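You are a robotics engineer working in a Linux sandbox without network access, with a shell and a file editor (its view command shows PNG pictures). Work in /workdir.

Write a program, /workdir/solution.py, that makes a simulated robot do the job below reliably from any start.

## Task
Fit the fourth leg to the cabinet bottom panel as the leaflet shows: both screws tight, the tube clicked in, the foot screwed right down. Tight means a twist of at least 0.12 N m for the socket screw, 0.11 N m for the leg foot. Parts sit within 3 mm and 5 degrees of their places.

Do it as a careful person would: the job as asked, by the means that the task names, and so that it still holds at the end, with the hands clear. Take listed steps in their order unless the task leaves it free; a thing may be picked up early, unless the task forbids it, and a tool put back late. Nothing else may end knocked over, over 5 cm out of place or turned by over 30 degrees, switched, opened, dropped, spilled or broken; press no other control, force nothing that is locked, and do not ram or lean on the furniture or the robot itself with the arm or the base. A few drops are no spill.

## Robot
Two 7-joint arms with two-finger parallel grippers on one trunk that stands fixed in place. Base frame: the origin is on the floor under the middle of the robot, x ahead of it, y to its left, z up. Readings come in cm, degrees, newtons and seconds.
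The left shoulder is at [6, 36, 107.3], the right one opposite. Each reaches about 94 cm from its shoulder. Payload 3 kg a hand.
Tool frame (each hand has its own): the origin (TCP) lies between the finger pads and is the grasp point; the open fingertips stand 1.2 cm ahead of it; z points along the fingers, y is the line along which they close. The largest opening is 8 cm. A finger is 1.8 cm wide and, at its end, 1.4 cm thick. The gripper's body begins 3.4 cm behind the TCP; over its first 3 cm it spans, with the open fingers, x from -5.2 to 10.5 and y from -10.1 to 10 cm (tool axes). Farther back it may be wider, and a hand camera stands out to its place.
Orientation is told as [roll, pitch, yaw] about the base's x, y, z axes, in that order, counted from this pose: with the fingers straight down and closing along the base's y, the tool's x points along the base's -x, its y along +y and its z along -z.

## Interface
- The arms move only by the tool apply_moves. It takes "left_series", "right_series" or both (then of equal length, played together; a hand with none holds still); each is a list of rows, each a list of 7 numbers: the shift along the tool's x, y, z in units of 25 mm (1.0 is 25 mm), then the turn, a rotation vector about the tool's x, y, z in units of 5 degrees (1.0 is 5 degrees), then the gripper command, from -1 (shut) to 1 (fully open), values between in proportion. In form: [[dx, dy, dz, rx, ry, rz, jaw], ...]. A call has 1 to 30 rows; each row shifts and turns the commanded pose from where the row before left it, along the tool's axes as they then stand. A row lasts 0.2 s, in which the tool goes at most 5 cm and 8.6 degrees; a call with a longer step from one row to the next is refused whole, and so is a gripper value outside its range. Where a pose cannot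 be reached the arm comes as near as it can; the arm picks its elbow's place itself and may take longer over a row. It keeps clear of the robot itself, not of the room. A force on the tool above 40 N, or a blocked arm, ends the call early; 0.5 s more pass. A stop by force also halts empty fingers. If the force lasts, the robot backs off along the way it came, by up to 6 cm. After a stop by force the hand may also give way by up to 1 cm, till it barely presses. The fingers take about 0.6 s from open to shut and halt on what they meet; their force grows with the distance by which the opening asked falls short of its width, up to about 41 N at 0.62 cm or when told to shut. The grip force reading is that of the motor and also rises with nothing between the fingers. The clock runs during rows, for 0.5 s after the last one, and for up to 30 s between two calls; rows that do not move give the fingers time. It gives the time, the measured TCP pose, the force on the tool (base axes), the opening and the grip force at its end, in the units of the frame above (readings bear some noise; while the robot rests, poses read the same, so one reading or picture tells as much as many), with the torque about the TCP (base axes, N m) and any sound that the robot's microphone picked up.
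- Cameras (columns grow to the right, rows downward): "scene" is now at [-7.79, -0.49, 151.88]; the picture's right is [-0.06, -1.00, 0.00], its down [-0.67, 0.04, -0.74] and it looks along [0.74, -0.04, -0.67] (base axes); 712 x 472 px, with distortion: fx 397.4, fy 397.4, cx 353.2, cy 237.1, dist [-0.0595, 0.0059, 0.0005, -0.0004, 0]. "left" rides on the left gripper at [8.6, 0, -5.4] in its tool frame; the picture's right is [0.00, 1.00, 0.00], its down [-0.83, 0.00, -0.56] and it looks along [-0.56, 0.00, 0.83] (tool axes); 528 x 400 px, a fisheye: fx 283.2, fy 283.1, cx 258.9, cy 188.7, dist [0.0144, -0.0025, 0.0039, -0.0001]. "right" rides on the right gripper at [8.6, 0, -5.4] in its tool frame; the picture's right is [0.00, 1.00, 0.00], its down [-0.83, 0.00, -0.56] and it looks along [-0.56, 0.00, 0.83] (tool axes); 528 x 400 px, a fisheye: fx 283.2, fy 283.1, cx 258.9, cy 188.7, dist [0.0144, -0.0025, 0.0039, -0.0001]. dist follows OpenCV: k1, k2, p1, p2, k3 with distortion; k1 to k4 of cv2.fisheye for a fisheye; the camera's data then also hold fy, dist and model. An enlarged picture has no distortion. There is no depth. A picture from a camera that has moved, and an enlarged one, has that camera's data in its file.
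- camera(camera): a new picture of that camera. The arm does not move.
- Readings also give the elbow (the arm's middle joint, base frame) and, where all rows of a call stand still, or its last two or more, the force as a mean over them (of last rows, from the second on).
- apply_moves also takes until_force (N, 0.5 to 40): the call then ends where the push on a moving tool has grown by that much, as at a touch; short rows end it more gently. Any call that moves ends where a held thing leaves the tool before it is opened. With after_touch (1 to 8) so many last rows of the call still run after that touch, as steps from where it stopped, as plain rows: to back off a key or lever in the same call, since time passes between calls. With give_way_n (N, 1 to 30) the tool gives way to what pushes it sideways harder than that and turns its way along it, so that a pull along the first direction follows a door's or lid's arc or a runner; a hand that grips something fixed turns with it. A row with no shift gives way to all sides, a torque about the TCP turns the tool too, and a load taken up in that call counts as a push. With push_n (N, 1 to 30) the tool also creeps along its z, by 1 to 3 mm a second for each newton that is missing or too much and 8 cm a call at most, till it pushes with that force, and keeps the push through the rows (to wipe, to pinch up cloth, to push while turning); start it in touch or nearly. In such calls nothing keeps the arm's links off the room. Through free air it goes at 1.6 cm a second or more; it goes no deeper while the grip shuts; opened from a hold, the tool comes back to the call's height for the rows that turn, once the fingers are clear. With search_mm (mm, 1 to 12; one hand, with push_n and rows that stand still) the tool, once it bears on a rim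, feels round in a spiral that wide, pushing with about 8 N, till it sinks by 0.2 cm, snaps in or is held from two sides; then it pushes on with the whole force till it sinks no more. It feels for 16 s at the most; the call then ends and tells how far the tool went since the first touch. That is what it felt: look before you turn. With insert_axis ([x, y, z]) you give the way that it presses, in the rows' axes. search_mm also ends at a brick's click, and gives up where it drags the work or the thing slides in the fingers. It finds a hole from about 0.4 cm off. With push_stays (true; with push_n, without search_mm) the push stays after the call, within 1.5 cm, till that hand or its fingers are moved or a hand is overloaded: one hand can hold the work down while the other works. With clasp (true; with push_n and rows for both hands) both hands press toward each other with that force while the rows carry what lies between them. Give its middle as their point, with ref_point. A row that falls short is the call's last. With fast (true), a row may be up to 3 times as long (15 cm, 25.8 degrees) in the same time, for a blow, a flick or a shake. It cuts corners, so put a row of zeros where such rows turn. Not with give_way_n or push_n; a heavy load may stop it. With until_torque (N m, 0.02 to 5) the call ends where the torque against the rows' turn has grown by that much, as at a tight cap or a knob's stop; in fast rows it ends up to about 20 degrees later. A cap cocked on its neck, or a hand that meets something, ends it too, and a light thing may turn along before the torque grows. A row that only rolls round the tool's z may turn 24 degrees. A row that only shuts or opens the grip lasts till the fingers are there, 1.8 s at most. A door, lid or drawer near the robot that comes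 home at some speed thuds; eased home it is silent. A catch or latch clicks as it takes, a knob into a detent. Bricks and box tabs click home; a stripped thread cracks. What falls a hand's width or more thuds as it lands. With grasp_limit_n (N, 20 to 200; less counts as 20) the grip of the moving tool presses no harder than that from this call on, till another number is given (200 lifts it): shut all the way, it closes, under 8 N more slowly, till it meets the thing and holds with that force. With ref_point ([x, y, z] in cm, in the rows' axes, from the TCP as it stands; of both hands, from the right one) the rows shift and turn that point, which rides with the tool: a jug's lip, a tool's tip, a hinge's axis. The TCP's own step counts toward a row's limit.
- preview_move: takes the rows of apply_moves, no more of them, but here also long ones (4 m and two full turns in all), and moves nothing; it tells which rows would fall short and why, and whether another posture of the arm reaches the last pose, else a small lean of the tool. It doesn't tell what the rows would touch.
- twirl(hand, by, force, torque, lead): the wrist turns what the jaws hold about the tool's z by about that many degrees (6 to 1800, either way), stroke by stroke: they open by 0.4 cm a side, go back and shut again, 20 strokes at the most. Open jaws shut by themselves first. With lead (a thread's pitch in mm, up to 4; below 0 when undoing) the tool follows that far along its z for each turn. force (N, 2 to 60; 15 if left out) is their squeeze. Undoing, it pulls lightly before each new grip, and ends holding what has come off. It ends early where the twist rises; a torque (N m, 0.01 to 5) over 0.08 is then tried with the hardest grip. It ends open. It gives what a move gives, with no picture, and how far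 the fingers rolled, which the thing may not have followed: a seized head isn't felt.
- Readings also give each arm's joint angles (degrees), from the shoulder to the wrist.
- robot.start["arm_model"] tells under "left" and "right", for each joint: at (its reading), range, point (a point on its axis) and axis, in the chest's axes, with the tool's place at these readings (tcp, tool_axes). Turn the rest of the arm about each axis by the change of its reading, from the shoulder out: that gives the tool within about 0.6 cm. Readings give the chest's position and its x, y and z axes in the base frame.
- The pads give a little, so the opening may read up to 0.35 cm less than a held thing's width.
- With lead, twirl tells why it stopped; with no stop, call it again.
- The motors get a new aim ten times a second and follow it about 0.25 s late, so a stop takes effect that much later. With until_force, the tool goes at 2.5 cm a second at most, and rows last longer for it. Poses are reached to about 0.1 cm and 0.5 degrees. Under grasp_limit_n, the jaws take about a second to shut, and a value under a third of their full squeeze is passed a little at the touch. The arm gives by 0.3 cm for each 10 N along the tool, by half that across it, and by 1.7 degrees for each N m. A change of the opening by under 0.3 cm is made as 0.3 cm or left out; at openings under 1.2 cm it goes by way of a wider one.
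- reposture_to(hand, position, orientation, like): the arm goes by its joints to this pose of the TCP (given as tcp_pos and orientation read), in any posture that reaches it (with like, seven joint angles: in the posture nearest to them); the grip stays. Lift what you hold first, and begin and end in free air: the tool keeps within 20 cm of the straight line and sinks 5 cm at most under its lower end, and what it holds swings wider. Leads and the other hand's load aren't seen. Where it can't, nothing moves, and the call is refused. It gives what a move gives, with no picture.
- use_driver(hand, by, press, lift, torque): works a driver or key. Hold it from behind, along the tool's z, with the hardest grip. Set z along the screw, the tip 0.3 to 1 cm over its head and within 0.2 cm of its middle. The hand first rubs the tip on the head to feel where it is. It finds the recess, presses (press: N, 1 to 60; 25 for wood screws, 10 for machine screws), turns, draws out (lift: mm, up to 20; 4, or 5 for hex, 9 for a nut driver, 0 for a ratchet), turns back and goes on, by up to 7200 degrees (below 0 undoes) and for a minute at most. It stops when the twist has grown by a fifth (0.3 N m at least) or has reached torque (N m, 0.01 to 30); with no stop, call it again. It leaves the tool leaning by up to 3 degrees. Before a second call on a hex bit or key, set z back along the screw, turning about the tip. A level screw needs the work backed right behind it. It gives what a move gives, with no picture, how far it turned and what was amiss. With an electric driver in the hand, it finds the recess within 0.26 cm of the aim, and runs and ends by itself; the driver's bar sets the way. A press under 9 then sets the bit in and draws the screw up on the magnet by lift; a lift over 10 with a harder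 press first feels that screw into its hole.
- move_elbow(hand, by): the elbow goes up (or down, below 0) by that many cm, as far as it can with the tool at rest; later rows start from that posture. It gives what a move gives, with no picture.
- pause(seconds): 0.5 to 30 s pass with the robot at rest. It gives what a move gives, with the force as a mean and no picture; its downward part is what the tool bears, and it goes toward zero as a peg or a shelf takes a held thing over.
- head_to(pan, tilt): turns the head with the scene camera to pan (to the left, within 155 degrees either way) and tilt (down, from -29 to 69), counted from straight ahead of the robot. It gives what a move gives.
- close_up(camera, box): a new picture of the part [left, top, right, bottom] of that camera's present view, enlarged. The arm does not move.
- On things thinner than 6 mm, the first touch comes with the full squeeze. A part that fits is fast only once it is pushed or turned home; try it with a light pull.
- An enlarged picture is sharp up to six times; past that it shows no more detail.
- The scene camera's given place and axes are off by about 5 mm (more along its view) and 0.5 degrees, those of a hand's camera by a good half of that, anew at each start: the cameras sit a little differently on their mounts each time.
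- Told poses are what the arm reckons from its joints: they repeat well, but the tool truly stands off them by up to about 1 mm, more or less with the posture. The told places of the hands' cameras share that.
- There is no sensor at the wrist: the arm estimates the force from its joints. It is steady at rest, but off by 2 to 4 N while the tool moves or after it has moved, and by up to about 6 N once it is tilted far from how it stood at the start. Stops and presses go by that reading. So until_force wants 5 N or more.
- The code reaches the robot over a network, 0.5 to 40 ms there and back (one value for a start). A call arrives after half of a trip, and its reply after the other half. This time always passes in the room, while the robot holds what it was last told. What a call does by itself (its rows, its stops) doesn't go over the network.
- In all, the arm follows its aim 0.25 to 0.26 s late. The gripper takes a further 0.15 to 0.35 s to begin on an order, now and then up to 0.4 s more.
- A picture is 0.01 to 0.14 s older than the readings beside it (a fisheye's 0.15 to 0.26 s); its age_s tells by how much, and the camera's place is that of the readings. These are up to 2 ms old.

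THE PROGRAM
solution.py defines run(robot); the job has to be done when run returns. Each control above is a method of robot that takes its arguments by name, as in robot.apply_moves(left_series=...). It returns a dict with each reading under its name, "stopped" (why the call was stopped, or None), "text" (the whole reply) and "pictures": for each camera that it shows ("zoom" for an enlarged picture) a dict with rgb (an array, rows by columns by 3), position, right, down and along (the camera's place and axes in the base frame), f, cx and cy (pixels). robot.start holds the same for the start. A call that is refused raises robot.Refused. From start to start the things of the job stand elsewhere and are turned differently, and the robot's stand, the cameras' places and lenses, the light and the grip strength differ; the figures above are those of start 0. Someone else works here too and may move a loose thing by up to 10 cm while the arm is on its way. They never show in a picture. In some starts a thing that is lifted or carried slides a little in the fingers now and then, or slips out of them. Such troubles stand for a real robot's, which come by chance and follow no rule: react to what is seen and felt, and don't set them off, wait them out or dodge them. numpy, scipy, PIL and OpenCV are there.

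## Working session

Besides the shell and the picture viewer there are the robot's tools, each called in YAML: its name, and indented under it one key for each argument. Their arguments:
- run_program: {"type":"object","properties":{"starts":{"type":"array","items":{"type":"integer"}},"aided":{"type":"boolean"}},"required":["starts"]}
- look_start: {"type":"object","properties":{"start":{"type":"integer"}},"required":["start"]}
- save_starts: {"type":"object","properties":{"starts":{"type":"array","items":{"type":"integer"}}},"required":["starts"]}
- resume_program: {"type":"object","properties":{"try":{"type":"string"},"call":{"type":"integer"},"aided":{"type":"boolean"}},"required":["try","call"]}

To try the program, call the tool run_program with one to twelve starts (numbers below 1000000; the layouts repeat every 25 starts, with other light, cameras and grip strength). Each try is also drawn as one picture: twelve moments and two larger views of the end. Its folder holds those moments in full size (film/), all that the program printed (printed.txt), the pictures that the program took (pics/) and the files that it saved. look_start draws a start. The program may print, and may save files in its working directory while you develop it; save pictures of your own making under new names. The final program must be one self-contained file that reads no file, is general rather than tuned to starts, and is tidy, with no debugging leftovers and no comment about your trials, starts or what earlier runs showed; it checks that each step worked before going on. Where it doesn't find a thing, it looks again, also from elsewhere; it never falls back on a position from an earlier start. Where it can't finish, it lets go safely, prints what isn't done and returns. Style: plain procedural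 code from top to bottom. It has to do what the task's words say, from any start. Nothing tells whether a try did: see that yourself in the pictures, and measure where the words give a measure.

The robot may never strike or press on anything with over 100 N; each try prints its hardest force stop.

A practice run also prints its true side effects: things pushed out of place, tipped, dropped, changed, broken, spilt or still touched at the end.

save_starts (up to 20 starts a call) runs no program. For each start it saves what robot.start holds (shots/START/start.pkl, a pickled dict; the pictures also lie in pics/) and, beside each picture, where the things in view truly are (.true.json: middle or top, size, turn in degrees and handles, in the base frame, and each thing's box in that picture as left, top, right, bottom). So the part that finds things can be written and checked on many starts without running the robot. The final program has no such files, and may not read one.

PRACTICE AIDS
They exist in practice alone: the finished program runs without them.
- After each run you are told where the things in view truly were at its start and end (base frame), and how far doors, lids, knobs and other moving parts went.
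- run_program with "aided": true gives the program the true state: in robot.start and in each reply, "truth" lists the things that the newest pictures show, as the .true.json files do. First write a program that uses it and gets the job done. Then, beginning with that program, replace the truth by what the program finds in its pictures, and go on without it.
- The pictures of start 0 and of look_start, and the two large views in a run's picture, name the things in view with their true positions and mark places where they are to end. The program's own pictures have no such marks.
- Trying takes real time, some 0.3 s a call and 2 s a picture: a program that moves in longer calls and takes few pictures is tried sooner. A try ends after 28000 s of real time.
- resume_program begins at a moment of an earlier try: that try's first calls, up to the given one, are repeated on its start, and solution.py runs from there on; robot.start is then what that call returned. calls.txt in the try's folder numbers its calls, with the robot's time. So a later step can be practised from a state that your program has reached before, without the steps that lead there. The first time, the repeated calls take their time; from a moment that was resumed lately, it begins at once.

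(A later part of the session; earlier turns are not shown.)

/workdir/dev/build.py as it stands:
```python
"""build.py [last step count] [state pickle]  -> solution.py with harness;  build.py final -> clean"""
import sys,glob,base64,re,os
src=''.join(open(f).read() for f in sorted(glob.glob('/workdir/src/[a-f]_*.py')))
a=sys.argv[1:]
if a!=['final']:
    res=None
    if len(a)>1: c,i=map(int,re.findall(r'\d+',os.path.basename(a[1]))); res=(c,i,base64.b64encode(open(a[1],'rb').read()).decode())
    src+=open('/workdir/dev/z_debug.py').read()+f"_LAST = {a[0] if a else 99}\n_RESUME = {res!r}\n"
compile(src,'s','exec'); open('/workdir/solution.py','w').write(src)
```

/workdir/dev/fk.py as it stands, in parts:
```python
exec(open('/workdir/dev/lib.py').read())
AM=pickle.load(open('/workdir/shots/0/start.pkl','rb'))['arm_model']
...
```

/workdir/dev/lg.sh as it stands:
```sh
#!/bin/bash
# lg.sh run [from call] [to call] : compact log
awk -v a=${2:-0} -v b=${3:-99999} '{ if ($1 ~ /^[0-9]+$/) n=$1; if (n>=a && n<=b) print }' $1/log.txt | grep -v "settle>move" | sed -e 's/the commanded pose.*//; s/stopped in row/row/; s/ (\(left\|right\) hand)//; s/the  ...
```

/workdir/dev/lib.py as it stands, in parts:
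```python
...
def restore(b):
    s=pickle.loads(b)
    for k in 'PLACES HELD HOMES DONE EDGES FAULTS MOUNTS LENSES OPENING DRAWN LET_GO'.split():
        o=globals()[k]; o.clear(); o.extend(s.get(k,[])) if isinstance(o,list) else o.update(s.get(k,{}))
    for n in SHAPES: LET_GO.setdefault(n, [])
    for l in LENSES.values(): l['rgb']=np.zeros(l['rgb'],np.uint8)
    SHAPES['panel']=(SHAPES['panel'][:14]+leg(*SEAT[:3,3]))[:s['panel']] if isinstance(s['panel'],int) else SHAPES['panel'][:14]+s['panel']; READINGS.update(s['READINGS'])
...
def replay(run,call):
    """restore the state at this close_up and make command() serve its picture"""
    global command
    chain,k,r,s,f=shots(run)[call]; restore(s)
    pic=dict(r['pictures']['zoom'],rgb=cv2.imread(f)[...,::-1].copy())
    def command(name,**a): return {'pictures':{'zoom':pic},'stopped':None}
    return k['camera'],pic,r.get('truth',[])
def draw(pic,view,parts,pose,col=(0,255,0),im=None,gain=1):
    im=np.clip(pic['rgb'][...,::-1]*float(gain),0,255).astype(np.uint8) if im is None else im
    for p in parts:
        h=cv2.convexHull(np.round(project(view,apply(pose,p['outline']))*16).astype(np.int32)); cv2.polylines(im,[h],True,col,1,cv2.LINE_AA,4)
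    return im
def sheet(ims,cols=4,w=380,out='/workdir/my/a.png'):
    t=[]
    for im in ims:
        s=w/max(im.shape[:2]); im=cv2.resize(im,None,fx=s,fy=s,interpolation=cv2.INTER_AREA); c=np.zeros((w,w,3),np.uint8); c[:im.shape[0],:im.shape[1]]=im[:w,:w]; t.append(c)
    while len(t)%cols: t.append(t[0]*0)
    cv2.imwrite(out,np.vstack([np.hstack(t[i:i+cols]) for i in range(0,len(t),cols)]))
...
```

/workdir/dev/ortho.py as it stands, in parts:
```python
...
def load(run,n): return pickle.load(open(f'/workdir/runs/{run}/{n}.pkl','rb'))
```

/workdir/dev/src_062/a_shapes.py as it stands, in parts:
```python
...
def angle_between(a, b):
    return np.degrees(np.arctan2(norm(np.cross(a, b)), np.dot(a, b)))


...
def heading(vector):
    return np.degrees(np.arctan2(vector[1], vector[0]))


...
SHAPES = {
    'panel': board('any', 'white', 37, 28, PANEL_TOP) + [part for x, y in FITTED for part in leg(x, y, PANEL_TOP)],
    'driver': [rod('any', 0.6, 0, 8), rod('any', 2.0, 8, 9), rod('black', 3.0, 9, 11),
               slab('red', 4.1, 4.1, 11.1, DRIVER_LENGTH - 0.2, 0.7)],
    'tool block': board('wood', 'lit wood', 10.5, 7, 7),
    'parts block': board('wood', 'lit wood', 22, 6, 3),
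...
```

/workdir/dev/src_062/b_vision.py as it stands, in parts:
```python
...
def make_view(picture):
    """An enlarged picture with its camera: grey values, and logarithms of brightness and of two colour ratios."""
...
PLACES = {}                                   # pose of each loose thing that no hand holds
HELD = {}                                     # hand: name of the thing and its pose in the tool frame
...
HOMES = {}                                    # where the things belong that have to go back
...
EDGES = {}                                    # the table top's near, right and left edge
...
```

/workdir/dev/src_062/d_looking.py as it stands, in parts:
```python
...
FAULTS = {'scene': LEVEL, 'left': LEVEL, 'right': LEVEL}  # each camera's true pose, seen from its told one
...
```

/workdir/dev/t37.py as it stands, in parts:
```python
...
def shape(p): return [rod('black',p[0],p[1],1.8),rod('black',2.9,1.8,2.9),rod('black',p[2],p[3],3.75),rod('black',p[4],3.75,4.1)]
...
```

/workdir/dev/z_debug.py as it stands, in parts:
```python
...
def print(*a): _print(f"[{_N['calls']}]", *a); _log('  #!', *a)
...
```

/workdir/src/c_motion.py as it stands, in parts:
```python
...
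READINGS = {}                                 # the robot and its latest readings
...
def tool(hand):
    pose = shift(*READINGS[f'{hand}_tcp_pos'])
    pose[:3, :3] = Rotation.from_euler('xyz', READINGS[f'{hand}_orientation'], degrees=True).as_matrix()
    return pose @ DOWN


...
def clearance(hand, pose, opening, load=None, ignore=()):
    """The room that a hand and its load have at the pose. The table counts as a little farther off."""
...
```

run_program:
  starts: [1000,1001,1002,1003,1004,1005,1006,1007,1008,1009,1010,1011]

```text
start 1000: the program ran to its end; ended at 672 s after 405 calls; force stops 0; side effects: none; picture: runs/065_start1000/film.png
truly, at the start (base frame, cm): cabinet bottom panel middle [84.4, 20.8, 80.1], turned -82.0 degrees; leg socket middle [64.5, -19.5, 77.8], turned -91.0 degrees; socket screw middle [73.1, -15.9, 77.2], turned 121.0 degrees; socket screw middle [75.7, -20.2, 77.2], turned 121.0 degrees; leg tube middle [88.7, -39.9, 75.7], turned 27.0 degrees; leg foot middle [64.3, -39.0, 75.9], turned -167.0 degrees; cross screwdriver middle [63.6, 10.7, 75.5], turned -87.0 degrees; leg parts block middle [64.4, -25.5, 75.5], turned -91.0 degrees; electric cross screwdriver middle [89.4, -24.0, 89.9], turned -90.0 degrees; screw block middle [74.4, -18.1, 75.5], turned -59.0 degrees; way bar (green end pushed in: it drives in; red: o middle [88.9, -24.0, 84.8], slid to 0.5 (shut -0.5, open 0.5); electric cross screwdriver shaft middle [89.5, -24.0, 79.5], turned to 0.0 degrees (shut 0.0, open 360.0); tool block middle [89.5, -24.0, 77.5], turned -90.0 degrees
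truly, at the end (base frame, cm): cabinet bottom panel middle [83.8, 20.9, 80.1], turned -81.0 degrees; leg socket middle [76.8, 7.7, 76.7], turned -81.0 degrees; socket screw middle [77.2, 4.4, 75.7], turned 157.0 degrees; socket screw middle [76.2, 10.9, 75.7], turned 161.0 degrees; leg tube middle [76.8, 7.7, 80.2], turned -71.0 degrees; leg foot middle [76.8, 7.7, 84.2], turned -104.0 degrees
truly, parts that move: way bar (green end pushed in: it drives in; red: o slides from -5 (shut) to 5 (open) mm: 5 at the start, 5 to 5 on the way, 5 at the end; electric cross screwdriver shaft turns from 0 (shut) to 360 (open) degrees: 0 at the start, -5158 to 0 on the way, -5158 at the end
The leg is fitted.

start 1001: the program ran to its end; ended at 943 s after 584 calls; force stops 0; side effects: none; picture: runs/065_start1001/film.png
truly, at the start (base frame, cm): cabinet bottom panel middle [80.4, 17.1, 80.1], turned -91.0 degrees; leg socket middle [66.2, -14.6, 77.8], turned -95.0 degrees; socket screw middle [78.2, -15.9, 77.2], turned 65.0 degrees; socket screw middle [76.2, -20.5, 77.2], turned 65.0 degrees; leg tube middle [90.0, -36.8, 75.7], turned 115.0 degrees; leg foot middle [75.0, -36.9, 76.0], turned -101.0 degrees; leg parts block middle [65.7, -20.5, 75.5], turned -95.0 degrees; electric cross screwdriver middle [89.4, -19.0, 89.9], turned -90.0 degrees; cross screwdriver middle [59.3, 25.7, 75.5], turned -85.0 degrees; screw block middle [77.2, -18.2, 75.5], turned -115.0 degrees; way bar (green end pushed in: it drives in; red: o middle [88.9, -19.0, 84.8], slid to 0.5 (shut -0.5, open 0.5); electric cross screwdriver shaft middle [89.5, -19.0, 79.5], turned to 0.0 degrees (shut 0.0, open 360.0); tool block middle [89.5, -19.0, 77.5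], turned -90.0 degrees
truly, at the end (base frame, cm): cabinet bottom panel middle [80.6, 17.0, 80.1], turned -92.0 degrees; leg socket middle [71.2, 5.4, 76.7], turned -92.0 degrees; socket screw middle [71.1, 2.1, 75.7], turned -76.0 degrees; socket screw middle [71.3, 8.7, 75.7], turned -34.0 degrees; leg tube middle [71.2, 5.4, 80.2], turned -104.0 degrees; leg foot middle [71.2, 5.4, 84.2], turned -96.0 degrees; cross screwdriver middle [59.3, 25.7, 75.5], turned -85.0 degrees
truly, parts that move: way bar (green end pushed in: it drives in; red: o slides from -5 (shut) to 5 (open) mm: 5 at the start, -5 to 5 on the way, -4.7 at the end; electric cross screwdriver shaft turns from 0 (shut) to 360 (open) degrees: 0 at the start, -5159.6 to 0 on the way, -5159.6 at the end
Trouble: the socket slipped out of the left hand
Trouble: the socket slipped out of the left hand
Trouble: the driver slipped out of the left hand
Trouble: the left hand did not get hold of the driver
Trouble: the left hand did not get hold of the driver
Trouble: the left hand did not get hold of the driver
Trouble: the left hand cannot take the driver to its place
Trouble: something is in the way of the driver
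Trouble: something is in the way of the driver
Trouble: something is in the way of the driver
Trouble: something is in the way of the driver
Trouble: something is in the way of the driver
Trouble: the tube slipped out of the right hand
Trouble: the tube slipped out of the right hand
Trouble: the foot slipped out of the right hand
Not done: put the driver back

start 1002: the program ran to its end; ended at 605 s after 414 calls; force stops 0; side effects: lg tube on the floor; picture: runs/065_start1002/film.png
truly, at the start (base frame, cm): cabinet bottom panel middle [84.5, 25.3, 80.1], turned 92.0 degrees; leg socket middle [70.3, -23.0, 77.8], turned -91.0 degrees; socket screw middle [70.2, -6.0, 77.2], turned 75.0 degrees; socket screw middle [68.9, -10.9, 77.2], turned 75.0 degrees; leg tube middle [79.8, -19.9, 75.7], turned -36.0 degrees; leg foot middle [61.9, -32.6, 76.0], turned -15.0 degrees; electric cross screwdriver middle [89.4, -24.0, 89.9], turned -90.0 degrees; cross screwdriver middle [63.5, 11.4, 75.5], turned -99.0 degrees; leg parts block middle [70.2, -29.0, 75.5], turned -91.0 degrees; way bar (green end pushed in: it drives in; red: o middle [88.9, -24.0, 84.8], slid to 0.5 (shut -0.5, open 0.5); screw block middle [69.5, -8.5, 75.5], turned -105.0 degrees; electric cross screwdriver shaft middle [89.5, -24.0, 79.5], turned to 0.0 degrees (shut 0.0, open 360.0); tool block middle [89.5, -24.0, 77.5], turned -90.0 degrees
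truly, at the end (base frame, cm): cabinet bottom panel middle [83.6, 25.1, 80.1], turned 89.0 degrees; leg socket middle [92.8, 37.0, 76.7], turned -91.0 degrees; socket screw middle [92.8, 40.3, 75.7], turned 147.0 degrees; socket screw middle [92.7, 33.7, 75.7], turned 154.0 degrees; leg tube middle [143.1, -50.5, 1.7], turned 118.0 degrees; leg foot middle [61.9, -32.6, 76.0], turned -15.0 degrees
truly, parts that move: way bar (green end pushed in: it drives in; red: o slides from -5 (shut) to 5 (open) mm: 5 at the start, 5 to 5 on the way, 5 at the end; electric cross screwdriver shaft turns from 0 (shut) to 360 (open) degrees: 0 at the start, -7766.2 to 0 on the way, -7766.2 at the end
Trouble: the left hand did not get hold of the socket
Trouble: the right hand finds no place to go to
Trouble: the tube slipped out of the right hand
Trouble: the tube is not to be found
Trouble: the tube is not to be found
Trouble: the tube is not to be found
Trouble: the tube is not to be found
Not done: click the tube in; stand the foot on its thread; screw the foot down

start 1003: the program ran to its end; ended at 658 s after 395 calls; force stops 0; side effects: none; picture: runs/065_start1003/film.png
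truly, at the start (base frame, cm): cabinet bottom panel middle [84.3, 28.1, 80.1], turned -79.0 degrees; leg socket middle [68.2, -6.1, 77.8], turned -88.0 degrees; socket screw middle [78.6, 2.3, 77.2], turned 81.0 degrees; socket screw middle [77.8, -2.6, 77.2], turned 81.0 degrees; leg tube middle [76.7, -30.9, 75.7], turned 144.0 degrees; leg foot middle [59.1, -22.8, 76.0], turned -114.0 degrees; leg parts block middle [68.4, -12.1, 75.5], turned -88.0 degrees; cross screwdriver middle [61.1, 25.4, 75.5], turned -99.0 degrees; electric cross screwdriver middle [89.4, -14.0, 89.9], turned -90.0 degrees; way bar (green end pushed in: it drives in; red: o middle [88.9, -14.0, 84.8], slid to 0.5 (shut -0.5, open 0.5); electric cross screwdriver shaft middle [89.5, -14.0, 79.5], turned to 0.0 degrees (shut 0.0, open 360.0); screw block middle [78.2, -0.2, 75.5], turned -99.0 degrees; tool block middle [89.5, -14.0, 77.5], turned -90.0 degrees
truly, at the end (base frame, cm): cabinet bottom panel middle [84.3, 28.1, 80.1], turned -79.0 degrees; leg socket middle [77.7, 14.6, 76.7], turned -79.0 degrees; socket screw middle [78.3, 11.4, 75.7], turned -177.0 degrees; socket screw middle [77.0, 17.9, 75.7], turned 179.0 degrees; leg tube middle [77.7, 14.6, 80.2], turned -168.0 degrees; leg foot middle [77.7, 14.6, 84.2], turned -98.0 degrees
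truly, parts that move: way bar (green end pushed in: it drives in; red: o slides from -5 (shut) to 5 (open) mm: 5 at the start, 5 to 5 on the way, 5 at the end; electric cross screwdriver shaft turns from 0 (shut) to 360 (open) degrees: 0 at the start, -7835.2 to 0 on the way, -7835.2 at the end
Trouble: the tube slipped out of the right hand
The leg is fitted.

start 1004: the program ran to its end; ended at 684 s after 397 calls; force stops 0; side effects: none; picture: runs/065_start1004/film.png
truly, at the start (base frame, cm): cabinet bottom panel middle [84.6, 28.5, 80.1], turned -83.0 degrees; leg socket middle [68.3, -10.3, 77.8], turned -89.0 degrees; socket screw middle [77.4, -0.2, 77.2], turned 87.0 degrees; socket screw middle [77.2, -5.2, 77.2], turned 87.0 degrees; leg tube middle [85.7, -25.8, 75.7], turned -127.0 degrees; leg foot middle [59.5, -24.4, 76.0], turned -19.0 degrees; cross screwdriver middle [62.1, 17.7, 75.5], turned -84.0 degrees; leg parts block middle [68.4, -16.3, 75.5], turned -89.0 degrees; electric cross screwdriver middle [89.4, -14.0, 89.9], turned -90.0 degrees; way bar (green end pushed in: it drives in; red: o middle [88.9, -14.0, 84.8], slid to 0.5 (shut -0.5, open 0.5); screw block middle [77.3, -2.7, 75.5], turned -93.0 degrees; electric cross screwdriver shaft middle [89.5, -14.0, 79.5], turned to 0.0 degrees (shut 0.0, open 360.0); tool block middle [89.5, -14.0, 77.5], turned -90.0 degrees
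truly, at the end (base frame, cm): cabinet bottom panel middle [84.6, 28.5, 80.1], turned -83.0 degrees; leg socket middle [77.2, 15.5, 76.7], turned -83.0 degrees; socket screw middle [77.6, 12.2, 75.7], turned 156.0 degrees; socket screw middle [76.8, 18.8, 75.7], turned 157.0 degrees; leg tube middle [77.2, 15.5, 80.2], turned -143.0 degrees; leg foot middle [77.2, 15.5, 84.2], turned -37.0 degrees
truly, parts that move: way bar (green end pushed in: it drives in; red: o slides from -5 (shut) to 5 (open) mm: 5 at the start, 5 to 5 on the way, 5 at the end; electric cross screwdriver shaft turns from 0 (shut) to 360 (open) degrees: 0 at the start, -4839.1 to 0 on the way, -4839.1 at the end
The leg is fitted.

start 1005: the program ran to its end; ended at 660 s after 401 calls; force stops 0; side effects: none; picture: runs/065_start1005/film.png
truly, at the start (base frame, cm): cabinet bottom panel middle [83.3, 30.8, 80.1], turned -93.0 degrees; leg socket middle [68.1, -5.9, 77.8], turned -98.0 degrees; socket screw middle [76.9, -4.9, 77.2], turned 116.0 degrees; socket screw middle [79.0, -9.4, 77.2], turned 116.0 degrees; leg tube middle [80.1, -23.0, 75.7], turned 156.0 degrees; leg foot middle [67.6, -26.8, 76.0], turned 48.0 degrees; leg parts block middle [67.3, -11.9, 75.5], turned -98.0 degrees; cross screwdriver middle [62.7, 31.5, 75.5], turned -95.0 degrees; screw block middle [78.0, -7.2, 75.5], turned -64.0 degrees; electric cross screwdriver middle [89.4, -14.0, 89.9], turned -90.0 degrees; way bar (green end pushed in: it drives in; red: o middle [88.9, -14.0, 84.8], slid to 0.5 (shut -0.5, open 0.5); electric cross screwdriver shaft middle [89.5, -14.0, 79.5], turned to 0.0 degrees (shut 0.0, open 360.0); tool block middle [89.5, -14.0,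 77.5], turned -90.0 degrees
truly, at the end (base frame, cm): cabinet bottom panel middle [83.3, 30.9, 80.1], turned -93.0 degrees; leg socket middle [73.7, 19.3, 76.7], turned -93.0 degrees; socket screw middle [73.5, 16.0, 75.7], turned 146.0 degrees; socket screw middle [73.9, 22.6, 75.7], turned -175.0 degrees; leg tube middle [73.7, 19.3, 80.2], turned -122.0 degrees; leg foot middle [73.7, 19.3, 84.2], turned 143.0 degrees; cross screwdriver middle [62.7, 31.5, 75.5], turned -95.0 degrees
truly, parts that move: way bar (green end pushed in: it drives in; red: o slides from -5 (shut) to 5 (open) mm: 5 at the start, 5 to 5 on the way, 5 at the end; electric cross screwdriver shaft turns from 0 (shut) to 360 (open) degrees: 0 at the start, -5013.8 to 0 on the way, -5013.8 at the end
Trouble: the left hand did not get hold of the foot
The leg is fitted.

start 1006: the program ran to its end; ended at 606 s after 358 calls; force stops 0; side effects: none; picture: runs/065_start1006/film.png
truly, at the start (base frame, cm): cabinet bottom panel middle [82.7, 27.8, 80.1], turned -93.0 degrees; leg socket middle [67.7, -5.8, 77.8], turned -86.0 degrees; socket screw middle [78.1, 0.7, 77.2], turned 78.0 degrees; socket screw middle [77.1, -4.2, 77.2], turned 78.0 degrees; leg tube middle [81.3, -19.5, 75.7], turned -110.0 degrees; leg foot middle [60.0, -18.1, 76.0], turned -94.0 degrees; cross screwdriver middle [60.8, 42.8, 75.5], turned -101.0 degrees; leg parts block middle [68.1, -11.8, 75.5], turned -86.0 degrees; electric cross screwdriver middle [89.4, -9.0, 89.9], turned -90.0 degrees; way bar (green end pushed in: it drives in; red: o middle [88.9, -9.0, 84.8], slid to 0.5 (shut -0.5, open 0.5); screw block middle [77.6, -1.8, 75.5], turned -102.0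 degrees; electric cross screwdriver shaft middle [89.5, -9.0, 79.5], turned to 0.0 degrees (shut 0.0, open 360.0); tool block middle [89.5, -9.0, 77.5], turned -90.0 degrees
truly, at the end (base frame, cm): cabinet bottom panel middle [82.7, 27.8, 80.1], turned -93.0 degrees; leg socket middle [73.1, 16.3, 76.7], turned -93.0 degrees; socket screw middle [73.0, 13.0, 75.7], turned 147.0 degrees; socket screw middle [73.3, 19.6, 75.7], turned 146.0 degrees; leg tube middle [73.1, 16.3, 80.2], turned -95.0 degrees; leg foot middle [73.1, 16.3, 84.2], turned -89.0 degrees; cross screwdriver middle [60.8, 42.8, 75.5], turned -101.0 degrees
truly, parts that move: way bar (green end pushed in: it drives in; red: o slides from -5 (shut) to 5 (open) mm: 5 at the start, 5 to 5 on the way, 5 at the end; electric cross screwdriver shaft turns from 0 (shut) to 360 (open) degrees: 0 at the start, -4976.8 to 0 on the way, -4976.8 at the end
The leg is fitted.

start 1007: the program ran to its end; ended at 671 s after 399 calls; force stops 0; side effects: none; picture: runs/065_start1007/film.png
truly, at the start (base frame, cm): cabinet bottom panel middle [83.2, 34.4, 80.1], turned -94.0 degrees; leg socket middle [64.3, 2.2, 77.8], turned -75.0 degrees; socket screw middle [80.8, 6.6, 77.2], turned 66.0 degrees; socket screw middle [78.8, 2.1, 77.2], turned 66.0 degrees; leg tube middle [80.6, -8.2, 75.7], turned -63.0 degrees; leg foot middle [65.7, -18.0, 75.8], turned 180.0 degrees; cross screwdriver middle [62.2, 43.6, 75.5], turned -81.0 degrees; leg parts block middle [65.8, -3.6, 75.5], turned -75.0 degrees; electric cross screwdriver middle [89.4, -4.0, 89.9], turned -90.0 degrees; way bar (green end pushed in: it drives in; red: o middle [88.9, -4.0, 84.8], slid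 to 0.5 (shut -0.5, open 0.5); screw block middle [79.8, 4.4, 75.5], turned -114.0 degrees; electric cross screwdriver shaft middle [89.5, -4.0, 79.5], turned to 0.0 degrees (shut 0.0, open 360.0); tool block middle [89.5, -4.0, 77.5], turned -90.0 degrees
truly, at the end (base frame, cm): cabinet bottom panel middle [83.3, 34.4, 80.1], turned -94.0 degrees; leg socket middle [73.6, 23.0, 76.7], turned -94.0 degrees; socket screw middle [73.3, 19.7, 75.7], turned 145.0 degrees; socket screw middle [73.8, 26.3, 75.7], turned 100.0 degrees; leg tube middle [73.6, 23.0, 80.2], turned -68.0 degrees; leg foot middle [73.6, 23.0, 84.2], turned -133.0 degrees; cross screwdriver middle [62.2, 43.6, 75.5], turned -81.0 degrees
truly, parts that move: way bar (green end pushed in: it drives in; red: o slides from -5 (shut) to 5 (open) mm: 5 at the start, 5 to 5 on the way, 5 at the end; electric cross screwdriver shaft turns from 0 (shut) to 360 (open) degrees: 0 at the start, -5409.3 to 0 on the way, -5409.3 at the end
The leg is fitted.

start 1008: the program ran to its end; ended at 788 s after 455 calls; force stops 1, the hardest at 40 N; side effects: none; picture: runs/065_start1008/film.png
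truly, at the start (base frame, cm): cabinet bottom panel middle [85.6, 28.6, 80.1], turned -86.0 degrees; leg socket middle [62.5, -2.7, 77.8], turned -73.0 degrees; leg tube middle [81.1, -19.2, 75.7], turned -68.0 degrees; leg foot middle [61.6, -26.0, 76.0], turned -26.0 degrees; leg parts block middle [64.2, -8.5, 75.5], turned -73.0 degrees; cross screwdriver middle [64.3, 36.6, 75.5], turned -76.0 degrees; electric cross screwdriver middle [89.4, -14.0, 89.9], turned -90.0 degrees; screw block middle [80.2, -6.0, 75.5], turned -86.0 degrees; way bar (green end pushed in: it drives in; red: o middle [88.9, -14.0, 84.8], slid to 0.5 (shut -0.5, open 0.5)
truly, at the end (base frame, cm): cabinet bottom panel middle [85.5, 28.6, 80.1], turned -86.0 degrees; leg socket middle [77.4, 16.0, 76.7], turned 94.0 degrees; leg tube middle [77.4, 16.0, 80.2], turned -101.0 degrees; leg foot middle [77.4, 16.0, 84.2], turned 10.0 degrees; cross screwdriver middle [64.3, 36.6, 75.5], turned -76.0 degrees
truly, parts that move: way bar (green end pushed in: it drives in; red: o slides from -5 (shut) to 5 (open) mm: 5 at the start, 5 to 5 on the way, 5 at the end; electric cross screwdriver shaft turns from 0 (shut) to 360 (open) degrees: 0 at the start, -5323.2 to 0 on the way, -5323.2 at the end
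Trouble: the right hand did not get hold of the screw block
Trouble: the first screw was not driven home: the force on the tool passed its limit at 40 N (the readings are from after the stop); the commanded pose is now the measured one
Trouble: the tube slipped out of the left hand
The leg is fitted.

start 1009: the program ran to its end; ended at 786 s after 447 calls; force stops 0; side effects: none; picture: runs/065_start1009/film.png
truly, at the start (base frame, cm): cabinet bottom panel middle [82.6, 17.6, 80.1], turned 82.0 degrees; leg socket middle [72.5, -11.8, 77.8], turned -100.0 degrees; socket screw middle [81.1, -7.5, 77.2], turned 87.0 degrees; socket screw middle [80.8, -12.5, 77.2], turned 87.0 degrees; leg tube middle [77.9, -22.0, 75.7], turned -53.0 degrees; leg foot middle [60.4, -17.6, 76.0], turned 50.0 degrees; cross screwdriver middle [61.0, 28.4, 75.5], turned -98.0 degrees; leg parts block middle [71.4, -17.7, 75.5], turned -100.0 degrees; electric cross screwdriver middle [89.4, -14.0, 89.9], turned -90.0 degrees; way bar (green end pushed in: it drives in; red: o middle [88.9, -14.0, 84.8], slid to 0.5 (shut -0.5, open 0.5); screw block middle [80.9, -10.0, 75.5], turned -93.0 degrees
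truly, at the end (base frame, cm): cabinet bottom panel middle [83.1, 18.2, 80.1], turned 82.0 degrees; leg socket middle [93.7, 28.8, 76.7], turned -98.0 degrees; socket screw middle [94.2, 32.0, 75.7], turned -162.0 degrees; socket screw middle [93.2, 25.5, 75.7], turned 164.0 degrees; leg tube middle [93.7, 28.8, 80.2], turned -41.0 degrees; leg foot middle [93.7, 28.8, 84.2], turned 61.0 degrees; cross screwdriver middle [60.4, 28.2, 75.5], turned -98.0 degrees
truly, parts that move: way bar (green end pushed in: it drives in; red: o slides from -5 (shut) to 5 (open) mm: 5 at the start, 5 to 5 on the way, 5 at the end; electric cross screwdriver shaft turns from 0 (shut) to 360 (open) degrees: 0 at the start, -4792.1 to 0 on the way, -4792.1 at the end
The leg is fitted.

start 1010: the program ran to its end; ended at 40 s after 34 calls; force stops 0; side effects: none; picture: runs/065_start1010/film.png
truly, at the start (base frame, cm): cabinet bottom panel middle [84.1, 32.5, 80.1], turned -88.0 degrees; leg socket middle [67.9, -5.1, 77.8], turned -95.0 degrees; socket screw middle [78.2, 0.7, 77.2], turned 82.0 degrees; socket screw middle [77.5, -4.3, 77.2], turned 82.0 degrees; leg tube middle [81.2, -27.5, 75.7], turned -17.0 degrees; leg foot middle [72.3, -15.9, 75.8], turned -34.0 degrees; leg parts block middle [67.4, -11.1, 75.5], turned -95.0 degrees; cross screwdriver middle [60.6, 26.7, 75.5], turned -87.0 degrees; screw block middle [77.8, -1.8, 75.5], turned -98.0 degrees; electric cross screwdriver middle [89.4, -9.0, 89.9], turned -90.0 degrees; way bar (green end pushed in: it drives in; red: o middle [88.9, -9.0, 84.8], slid to 0.5 (shut -0.5, open 0.5); electric cross screwdriver shaft middle [89.5, -9.0, 79.5], turned to 0.0 degrees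 (shut 0.0, open 360.0); tool block middle [89.5, -9.0, 77.5], turned -90.0 degrees
truly, at the end (base frame, cm): cabinet bottom panel middle [84.1, 32.5, 80.1], turned -88.0 degrees; leg socket middle [67.9, -5.1, 77.8], turned -95.0 degrees; socket screw middle [78.2, 0.7, 77.2], turned 82.0 degrees; socket screw middle [77.5, -4.3, 77.2], turned 82.0 degrees; leg tube middle [81.2, -27.5, 75.7], turned -17.0 degrees; leg foot middle [72.3, -15.9, 75.8], turned -34.0 degrees; cross screwdriver middle [60.6, 26.7, 75.5], turned -87.0 degrees
truly, parts that move: way bar (green end pushed in: it drives in; red: o slides from -5 (shut) to 5 (open) mm: 5 at the start, 5 to 5 on the way, 5 at the end; electric cross screwdriver shaft turns from 0 (shut) to 360 (open) degrees: 0 at the start, 0 to 0 on the way, 0 at the end
Trouble: no hand can move the socket
Trouble: no hand can move the socket
Trouble: no hand can move the socket
Trouble: no hand can move the socket
Not done: seat the socket; stand the screws in their holes; drive the screws; click the tube in; stand the foot on its thread; screw the foot down

start 1011: the program ran to its end; ended at 822 s after 502 calls; force stops 0; side effects: none; picture: runs/065_start1011/film.png
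truly, at the start (base frame, cm): cabinet bottom panel middle [82.2, 23.6, 80.1], turned -85.0 degrees; leg socket middle [68.2, -12.5, 77.8], turned -102.0 degrees; socket screw middle [79.9, -6.5, 77.2], turned 72.0 degrees; socket screw middle [78.4, -11.3, 77.2], turned 72.0 degrees; leg tube middle [83.0, -27.2, 75.7], turned -94.0 degrees; leg foot middle [71.6, -29.4, 75.8], turned -23.0 degrees; leg parts block middle [67.0, -18.4, 75.5], turned -102.0 degrees; electric cross screwdriver middle [89.4, -14.0, 89.9], turned -90.0 degrees; way bar (green end pushed in: it drives in; red: o middle [88.9, -14.0, 84.8], slid to 0.5 (shut -0.5, open 0.5); screw block middle [79.1, -8.9, 75.5], turned -108.0 degrees; cross screwdriver middle [61.6, 26.5, 75.5], turned -95.0 degrees; electric cross screwdriver shaft middle [89.5, -14.0, 79.5], turned to 0.0 degrees (shut 0.0, open 360.0); tool block middle [89.5, -14.0, 77.5], turned -90.0 degrees
truly, at the end (base frame, cm): cabinet bottom panel middle [82.3, 23.7, 80.1], turned -85.0 degrees; leg socket middle [74.4, 11.0, 76.7], turned -86.0 degrees; leg tube middle [74.4, 11.0, 80.2], turned -106.0 degrees; leg foot middle [74.4, 11.0, 84.2], turned -9.0 degrees
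truly, parts that move: way bar (green end pushed in: it drives in; red: o slides from -5 (shut) to 5 (open) mm: 5 at the start, 5 to 5 on the way, 5 at the end; electric cross screwdriver shaft turns from 0 (shut) to 360 (open) degrees: 0 at the start, -5247.4 to 0 on the way, -5247.4 at the end
Trouble: the screw block slipped out of the right hand
The leg is fitted.
```

```bash
cd /workdir; cp solution.py dev/final_065.py; cat runs/065_start1010/calls.txt | cut -c1-150 | head -40; ls runs/065_start1010/pics; python3 dev/build.py 99
```

```text
1 1.1 s head_to
2 1.1 s camera
3 1.1 s preview_move
4 3.8 s apply_moves
5 3.8 s preview_move
6 6.7 s apply_moves
7 6.7 s close_up
8 9.8 s preview_move
9 13.9 s apply_moves
10 14.9 s pause
11 14.9 s close_up
12 15.0 s preview_move
13 15.9 s apply_moves
14 16.9 s pause
15 17.0 s close_up
16 17.0 s preview_move
17 18.5 s apply_moves
18 19.5 s pause
19 19.5 s close_up
20 19.6 s preview_move
21 24.7 s apply_moves
22 25.7 s pause
23 25.8 s close_up
24 25.8 s preview_move
25 27.9 s apply_moves
26 28.9 s pause
27 28.9 s close_up
28 32.0 s apply_moves
29 32.0 s preview_move
30 34.8 s apply_moves
31 37.1 s reposture_to
32 37.1 s close_up
33 38.6 s close_up
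34 40.1 s close_up
000_left.json
000_left.png
000_right.json
000_right.png
000_scene.json
000_scene.png
002_scene.json
002_scene.png
008_zoom.json
008_zoom.png
013_zoom.json
013_zoom.png
017_zoom.json
017_zoom.png
022_zoom.json
022_zoom.png
027_zoom.json
027_zoom.png
031_zoom.json
031_zoom.png
038_zoom.json
038_zoom.png
039_zoom.json
039_zoom.png
040_zoom.json
040_zoom.png
```

run_program:
  starts: [1010,1001,1002]
  aided: true

```text
start 1010: the program ran to its end; ended at 40 s after 34 calls; force stops 0; side effects: none; picture: runs/066_start1010/film.png
truly, at the start (base frame, cm): cabinet bottom panel middle [84.1, 32.5, 80.1], turned -88.0 degrees; leg socket middle [67.9, -5.1, 77.8], turned -95.0 degrees; socket screw middle [78.2, 0.7, 77.2], turned 82.0 degrees; socket screw middle [77.5, -4.3, 77.2], turned 82.0 degrees; leg tube middle [81.2, -27.5, 75.7], turned -17.0 degrees; leg foot middle [72.3, -15.9, 75.8], turned -34.0 degrees; leg parts block middle [67.4, -11.1, 75.5], turned -95.0 degrees; cross screwdriver middle [60.6, 26.7, 75.5], turned -87.0 degrees; screw block middle [77.8, -1.8, 75.5], turned -98.0 degrees; electric cross screwdriver middle [89.4, -9.0, 89.9], turned -90.0 degrees; way bar (green end pushed in: it drives in; red: o middle [88.9, -9.0, 84.8], slid to 0.5 (shut -0.5, open 0.5); electric cross screwdriver shaft middle [89.5, -9.0, 79.5], turned to 0.0 degrees (shut 0.0, open 360.0); tool block middle [89.5, -9.0, 77.5], turned -90.0 degrees
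truly, at the end (base frame, cm): cabinet bottom panel middle [84.1, 32.5, 80.1], turned -88.0 degrees; leg socket middle [67.9, -5.1, 77.8], turned -95.0 degrees; socket screw middle [78.2, 0.7, 77.2], turned 82.0 degrees; socket screw middle [77.5, -4.3, 77.2], turned 82.0 degrees; leg tube middle [81.2, -27.5, 75.7], turned -17.0 degrees; leg foot middle [72.3, -15.9, 75.8], turned -34.0 degrees; cross screwdriver middle [60.6, 26.7, 75.5], turned -87.0 degrees
truly, parts that move: way bar (green end pushed in: it drives in; red: o slides from -5 (shut) to 5 (open) mm: 5 at the start, 5 to 5 on the way, 5 at the end; electric cross screwdriver shaft turns from 0 (shut) to 360 (open) degrees: 0 at the start, 0 to 0 on the way, 0 at the end
[27] Trouble: no hand can move the socket
[32] Trouble: no hand can move the socket
[33] Trouble: no hand can move the socket
[34] Trouble: no hand can move the socket
[34] Not done: seat the socket; stand the screws in their holes; drive the screws; click the tube in; stand the foot on its thread; screw the foot down

start 1001: the program ran to its end; ended at 742 s after 411 calls; force stops 0; side effects: none; picture: runs/066_start1001/film.png
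truly, at the start (base frame, cm): cabinet bottom panel middle [80.4, 17.1, 80.1], turned -91.0 degrees; leg socket middle [66.2, -14.6, 77.8], turned -95.0 degrees; socket screw middle [78.2, -15.9, 77.2], turned 65.0 degrees; socket screw middle [76.2, -20.5, 77.2], turned 65.0 degrees; leg tube middle [90.0, -36.8, 75.7], turned 115.0 degrees; leg foot middle [75.0, -36.9, 76.0], turned -101.0 degrees; leg parts block middle [65.7, -20.5, 75.5], turned -95.0 degrees; electric cross screwdriver middle [89.4, -19.0, 89.9], turned -90.0 degrees; cross screwdriver middle [59.3, 25.7, 75.5], turned -85.0 degrees; screw block middle [77.2, -18.2, 75.5], turned -115.0 degrees; way bar (green end pushed in: it drives in; red: o middle [88.9, -19.0, 84.8], slid to 0.5 (shut -0.5, open 0.5); electric cross screwdriver shaft middle [89.5, -19.0, 79.5], turned to 0.0 degrees (shut 0.0, open 360.0); tool block middle [89.5, -19.0, 77.5], turned -90.0 degrees
truly, at the end (base frame, cm): cabinet bottom panel middle [80.6, 17.5, 80.1], turned -91.0 degrees; leg socket middle [71.3, 5.7, 76.7], turned -92.0 degrees; socket screw middle [71.2, 2.4, 75.7], turned -8.0 degrees; socket screw middle [71.4, 9.0, 75.7], turned 4.0 degrees; leg tube middle [71.3, 5.7, 80.2], turned -136.0 degrees; leg foot middle [71.3, 5.7, 84.2], turned 16.0 degrees; cross screwdriver middle [59.3, 25.7, 75.5], turned -85.0 degrees
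truly, parts that move: way bar (green end pushed in: it drives in; red: o slides from -5 (shut) to 5 (open) mm: 5 at the start, 5 to 5 on the way, 5 at the end; electric cross screwdriver shaft turns from 0 (shut) to 360 (open) degrees: 0 at the start, -5283.8 to 0 on the way, -5283.8 at the end
[411] The leg is fitted.

start 1002: the program ran to its end; ended at 75 s after 53 calls; force stops 0; side effects: none; picture: runs/066_start1002/film.png
truly, at the start (base frame, cm): cabinet bottom panel middle [84.5, 25.3, 80.1], turned 92.0 degrees; leg socket middle [70.3, -23.0, 77.8], turned -91.0 degrees; socket screw middle [70.2, -6.0, 77.2], turned 75.0 degrees; socket screw middle [68.9, -10.9, 77.2], turned 75.0 degrees; leg tube middle [79.8, -19.9, 75.7], turned -36.0 degrees; leg foot middle [61.9, -32.6, 76.0], turned -15.0 degrees; electric cross screwdriver middle [89.4, -24.0, 89.9], turned -90.0 degrees; cross screwdriver middle [63.5, 11.4, 75.5], turned -99.0 degrees; leg parts block middle [70.2, -29.0, 75.5], turned -91.0 degrees; way bar (green end pushed in: it drives in; red: o middle [88.9, -24.0, 84.8], slid to 0.5 (shut -0.5, open 0.5); screw block middle [69.5, -8.5, 75.5], turned -105.0 degrees; electric cross screwdriver shaft middle [89.5, -24.0, 79.5], turned to 0.0 degrees (shut 0.0, open 360.0); tool block middle [89.5, -24.0, 77.5], turned -90.0 degrees
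truly, at the end (base frame, cm): cabinet bottom panel middle [84.5, 25.3, 80.1], turned 92.0 degrees; leg socket middle [70.3, -23.0, 77.8], turned -91.0 degrees; socket screw middle [70.2, -6.0, 77.2], turned 75.0 degrees; socket screw middle [68.9, -10.9, 77.2], turned 75.0 degrees; leg tube middle [79.8, -19.9, 75.7], turned -36.0 degrees; leg foot middle [61.9, -32.6, 76.0], turned -15.0 degrees
truly, parts that move: way bar (green end pushed in: it drives in; red: o slides from -5 (shut) to 5 (open) mm: 5 at the start, 5 to 5 on the way, 5 at the end; electric cross screwdriver shaft turns from 0 (shut) to 360 (open) degrees: 0 at the start, 0 to 0 on the way, 0 at the end
[21] Trouble: the left hand cannot take the screwdriver to its place
[22] Trouble: the left hand cannot take the panel
[23] Trouble: the left hand cannot take the panel
[27] Trouble: the left hand cannot take the panel
[31] Trouble: the left hand cannot take the panel
[53] Not done: bring the panel within reach; measure the seat; seat the socket; stand the screws in their holes; drive the screws; click the tube in; stand the foot on its thread; screw the foot down
```

```bash
cd /workdir; W=165 dev/lg.sh runs/066_start1002 0 60 | grep -v "outline share\|look close_up"; cat > /tmp/w.py <<'E'
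exec(open('/workdir/dev/lib.py').read())
restore(open(glob.glob('/workdir/runs/066_start1010/state_*_3.pkl')[0],'rb').read())
print({k:(v[:3,3],round(angle_between(v[:3,2],Z)),round(heading(v[:3,0]))) for k,v in PLACES.items()}, EDGES, HOMES.keys())
cam,pic,truth=replay('066/1010',32)
restore(open(glob.glob('/workdir/runs/066_start1010/state_*_3.pkl')[0],'rb').read())
view=make_view(pic); view['pose']=view['pose']@FAULTS['scene']
im=None
for k,v in PLACES.items(): im=draw(pic,view,SHAPES[k],v,im=im)
h,w=im.shape[:2]; print(h,w)
cv2.imwrite('/workdir/my/a.png',np.vstack([pic['rgb'][...,::-1],im]))
E
python3 /tmp/w.py
```

```text
1 t1 start head_to
2 t1 start camera
#STEP find the things call 2
4 t4 survey>park>travel L [ 40.06 54.93 103.98] [0 0 0] F[0 1 0] w7.99 j[-19 -10 57 -21]
6 t7 survey>park>travel R [ 39.98 -55.07 104.09] [0 0 0] F[0 1 0] w7.99 j[-18 -10 57 -22]
9 t13 align_head_camera>go_to_any>travel L [87.38 39.08 94.21] [ 0 -15 0] F[ 0 -1 -1] w7.99 j[-7 8 50 -6]
 # seat [93.05 37.51 75.9 ] 91.37
#STEP bring the panel within reach call 11
13 t22 lift>take>travel L [64.46 20.95 84.99] [ 8 -25 -102] F[ 2 1 -1] w5.61 j[ 37 15 27 -108]
 # seen 
 # seen socket err [ 0.01 -1.85 0.05] tilt 0.0/0 yaw 0.4
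 # seen screwdriver err [-0.2 -0.18 -0.46] tilt 85.7/0 yaw -0.4
 # seen foot err [-2. -4.02 0.5 ] tilt 90.0/0 yaw -2.3
 # seen tube err [-0.14 -0.52 0. ] tilt 90.0/90 yaw 34.4
17 t26 lift>take>travel L [64.78 20.98 84.71] [ 0 -26 -99] F[1 0 0] w5.61 j[ 34 12 37 -103]
19 t29 take>grip>move L [64.24 16.69 75.62] [ 0 -26 -100] F[2 2 0] w5.61 j[ 30 9 28 -101]
20 t30 take>grip>set_opening L [64.23 16.68 75.62] [ 0 -26 -100] F[2 2 0] w3.3 j[ 30 9 28 -101]
21 t31 take>lift_off>move L [64.22 16.64 79.68] [ 0 -26 -100] F[ 1 2 -2] w3.3 j[ 32 10 31 -100]
 #! Trouble: the left hand cannot take the screwdriver to its place
22 t33 recover>move L [64.2 16.6 84.62] [ 0 -26 -100] F[ 2 1 -3] w3.3 j[ 35 11 35 -99]
 #! Trouble: the left hand cannot take the panel
23 t35 recover>move L [64.25 16.57 89.67] [ 0 -26 -100] F[ 2 1 -2] w3.3 j[ 37 13 40 -98]
 #! Trouble: the left hand cannot take the panel
24 t37 recover>move L [64.22 16.57 94.7 ] [ 0 -26 -100] F[ 2 1 -3] w3.3 j[ 39 15 46 -97]
26 t39 survey>park>travel L [68.39 48.49 93.04] [ 0 -26 -100] F[ 2 1 -2] w3.26 j[ 28 9 65 -120]
 #! Trouble: the left hand cannot take the panel
28 t42 recover>move L [68.43 48.5 98.01] [ 0 -26 -99] F[ 2 2 -3] w3.26 j[ 29 10 70 -119]
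30 t43 survey>park>travel L [68.33 48.5 93.06] [ 0 -26 -100] F[ 1 2 -1] w3.26 j[ 28 9 64 -120]
 #! Trouble: the left hand cannot take the panel
33 t48 set_down>go_over>travel L [70.94 49.7 77.53] [ 0 -26 -135] F[ 1 1 -2] w3.26 j[ 24 -9 74 -146]
34 t49 empty_hands>set_down>move L [71. 49.81 75.74] [ 0 -26 -135] F[2 1 0] w3.26 j[ 24 -9 73 -146] |stopped: row 7: TOUCH; 
35 t50 set_down>release>set_opening L [71. 49.81 75.74] [ 0 -26 -135] F[2 1 0] w5.58 j[ 24 -9 73 -146]
36 t52 set_down>release>move L [72.81 51.6 81.08] [ 0 -26 -135] F[ 1 1 -1] w5.58 j[ 24 -9 81 -147]
#STEP put the screw block back call 36
#STEP put the driver back call 36
#STEP put the parts block back call 36
#STEP put the panel back call 36
#STEP put the screwdriver back call 36
38 t54 lift>take>travel L [72.29 51.05 85.56] [ 0 -10 -135] F[ 2 0 -1] w5.58 j[ 24 -13 61 -142]
 # seen screwdriver err [-0.3 -0.04 -0.46] tilt 85.7/0 yaw -1.0
42 t58 lift>take>travel L [72.29 51.18 85.44] [ 0 -11 -135] F[3 0 0] w5.58 j[ 24 -13 61 -142]
44 t61 take>grip>move L [71.01 49.85 75.66] [ 0 -10 -135] F[1 2 0] w5.58 j[ 21 -16 51 -140]
45 t62 take>grip>set_opening L [71.01 49.87 75.64] [ 0 -10 -135] F[1 1 0] w3.3 j[ 21 -16 51 -140]
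46 t63 take>lift_off>move L [70.99 49.85 79.57] [ 0 -10 -135] F[ 1 2 -3] w3.3 j[ 23 -15 54 -140]
48 t67 set_down>go_over>travel L [62.69 16.73 77.78] [ 0 -11 -86] F[ 1 1 -1] w3.3 j[ 22 -7 24 -68]
49 t69 carry>set_down>move L [62.88 16.72 75.63] [ 0 -11 -85] F[1 1 0] w3.3 j[ 20 -8 22 -67] |stopped: row 7: TOUCH; 
50 t70 set_down>release>set_opening L [62.88 16.73 75.63] [ 0 -11 -85] F[1 1 0] w5.58 j[ 20 -8 22 -67]
51 t72 set_down>release>move L [62.76 17.85 81.46] [ 0 -11 -85] F[ 2 1 -1] w5.58 j[ 24 -5 27 -69]
53 t74 park>travel L [ 39.93 54.98 104.01] [ 0 0 -85] F[2 0 0] w5.58 j[ 8 4 56 -118]
 #! Not done: bring the panel within reach; measure the seat; seat the socket; stand the screws in their holes; drive the screws; click the tube in; stand the foot o
{'panel': (array([83.86, 32.63, 74.  ]), 0, -88), 'driver': (array([88.72, -9.26, 74.6 ]), 0, -4), 'tool block': (array([89.42, -9.03, 74.  ]), 0, 91), 'parts block': (array([ 66.88, -11.43,  74.  ]), 0, 84), 'screw block': (array([77.39, -1.96, 74.  ]), 0, 85), 'socket': (array([69.89, -5.32, 74.95]), 12, -85), 'screwdriver': (array([59.3 , 31.97, 75.45]), 86, 95), 'foot': (array([ 69.92, -15.24,  74.85]), 60, -26), 'tube': (array([ 81.02, -27.73,  75.7 ]), 90, 22)} {'near': np.float64(54.88690564106977), 'right': np.float64(-46.532536096353994), 'left': np.float64(76.15638607839954)} dict_keys([])
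475 712
```

View /workdir/my/a.png

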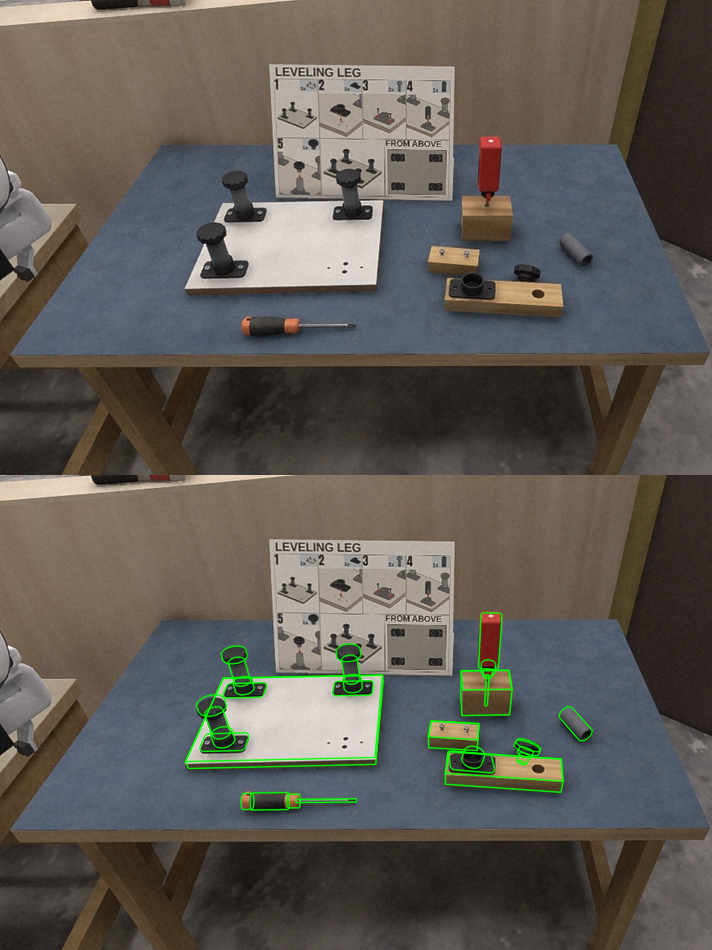

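```bash
cd /workdir; cat dev/mkstate.py; python3 - <<'E'
import pickle
r=pickle.load(open('runs/066_start1002/replies.pkl','rb'))
for n,name,k,x,s in r[18:26]: print(n,name,[a for a in x if 'short' in a], x.get('time_s'))
E
cat > /tmp/w.py <<'E'
exec(open('/workdir/dev/lib.py').read())
R=pickle.load(open('/workdir/runs/066_start1002/replies.pkl','rb'))
restore(R[14][4] or R[15][4])
print({k:(v[:3,3],round(angle_between(v[:3,2],Z)),round(heading(v[:3,0]))) for k,v in PLACES.items()})
S=[x for x in R if x[4] and x[0]>21][0]
restore(S[4]); READINGS.update(R[20][3])
print({k:(v[:3,3],round(angle_between(v[:3,2],Z)),round(heading(v[:3,0]))) for k,v in PLACES.items()}, HELD.keys())
print(tool('left'), clearance('left',tool('left'),3.3,HELD['left']))
E
python3 /tmp/w.py
```

```text
"""mkstate.py run call stepindex -> state file at the last close_up at or before call"""
import sys,pickle,glob
run=glob.glob('/workdir/runs/'+sys.argv[1].replace('/','_start'))[0]
n,s=[(x[0],x[4]) for x in pickle.load(open(run+'/replies.pkl','rb')) if x[4] and x[0]<=int(sys.argv[2])][-1]
f=f'{run}/state_{n}_{sys.argv[3]}.pkl'; open(f,'wb').write(s); print(f)
19 apply_moves [] 28.7
20 apply_moves [] 29.8
21 apply_moves [] 31.1
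22 apply_moves [] 33.4
23 apply_moves [] 35.3
24 apply_moves [] 37.2
25 preview_move [] None
26 apply_moves [] 39.4
{'panel': (array([84.6, 25.1, 74. ]), 0, 91), 'driver': (array([ 89.95, -24.45,  74.6 ]), 0, 78), 'tool block': (array([ 90.51, -24.41,  74.  ]), 0, 90), 'parts block': (array([ 71.31, -29.65,  74.  ]), 0, 89), 'screw block': (array([70.35, -8.97, 74.  ]), 0, 75), 'socket': (array([ 71.28, -23.49,  77.  ]), 0, 81), 'screwdriver': (array([64.98, 16.01, 75.45]), 86, 82), 'foot': (array([ 60.52, -32.62,  76.5 ]), 90, -16), 'tube': (array([ 81.02, -20.44,  75.7 ]), 90, -1)}
{'panel': (array([84.6, 25.1, 74. ]), 0, 91), 'driver': (array([ 89.95, -24.45,  74.6 ]), 0, 78), 'tool block': (array([ 90.51, -24.41,  74.  ]), 0, 90), 'parts block': (array([ 69.32, -14.67,  74.  ]), 0, 88), 'screw block': (array([70.35, -8.97, 74.  ]), 0, 75), 'socket': (array([ 70.31, -24.85,  77.  ]), 0, 89), 'foot': (array([ 57.94, -36.01,  76.5 ]), 90, -17), 'tube': (array([ 79.66, -20.42,  75.7 ]), 90, -2)} dict_keys(['left'])
[[ 0.15  0.99 -0.07 64.22]
 [ 0.89 -0.17 -0.43 16.64]
 [-0.44  0.   -0.9  79.68]
 [ 0.    0.    0.    1.  ]] 0.5405361064274057
```

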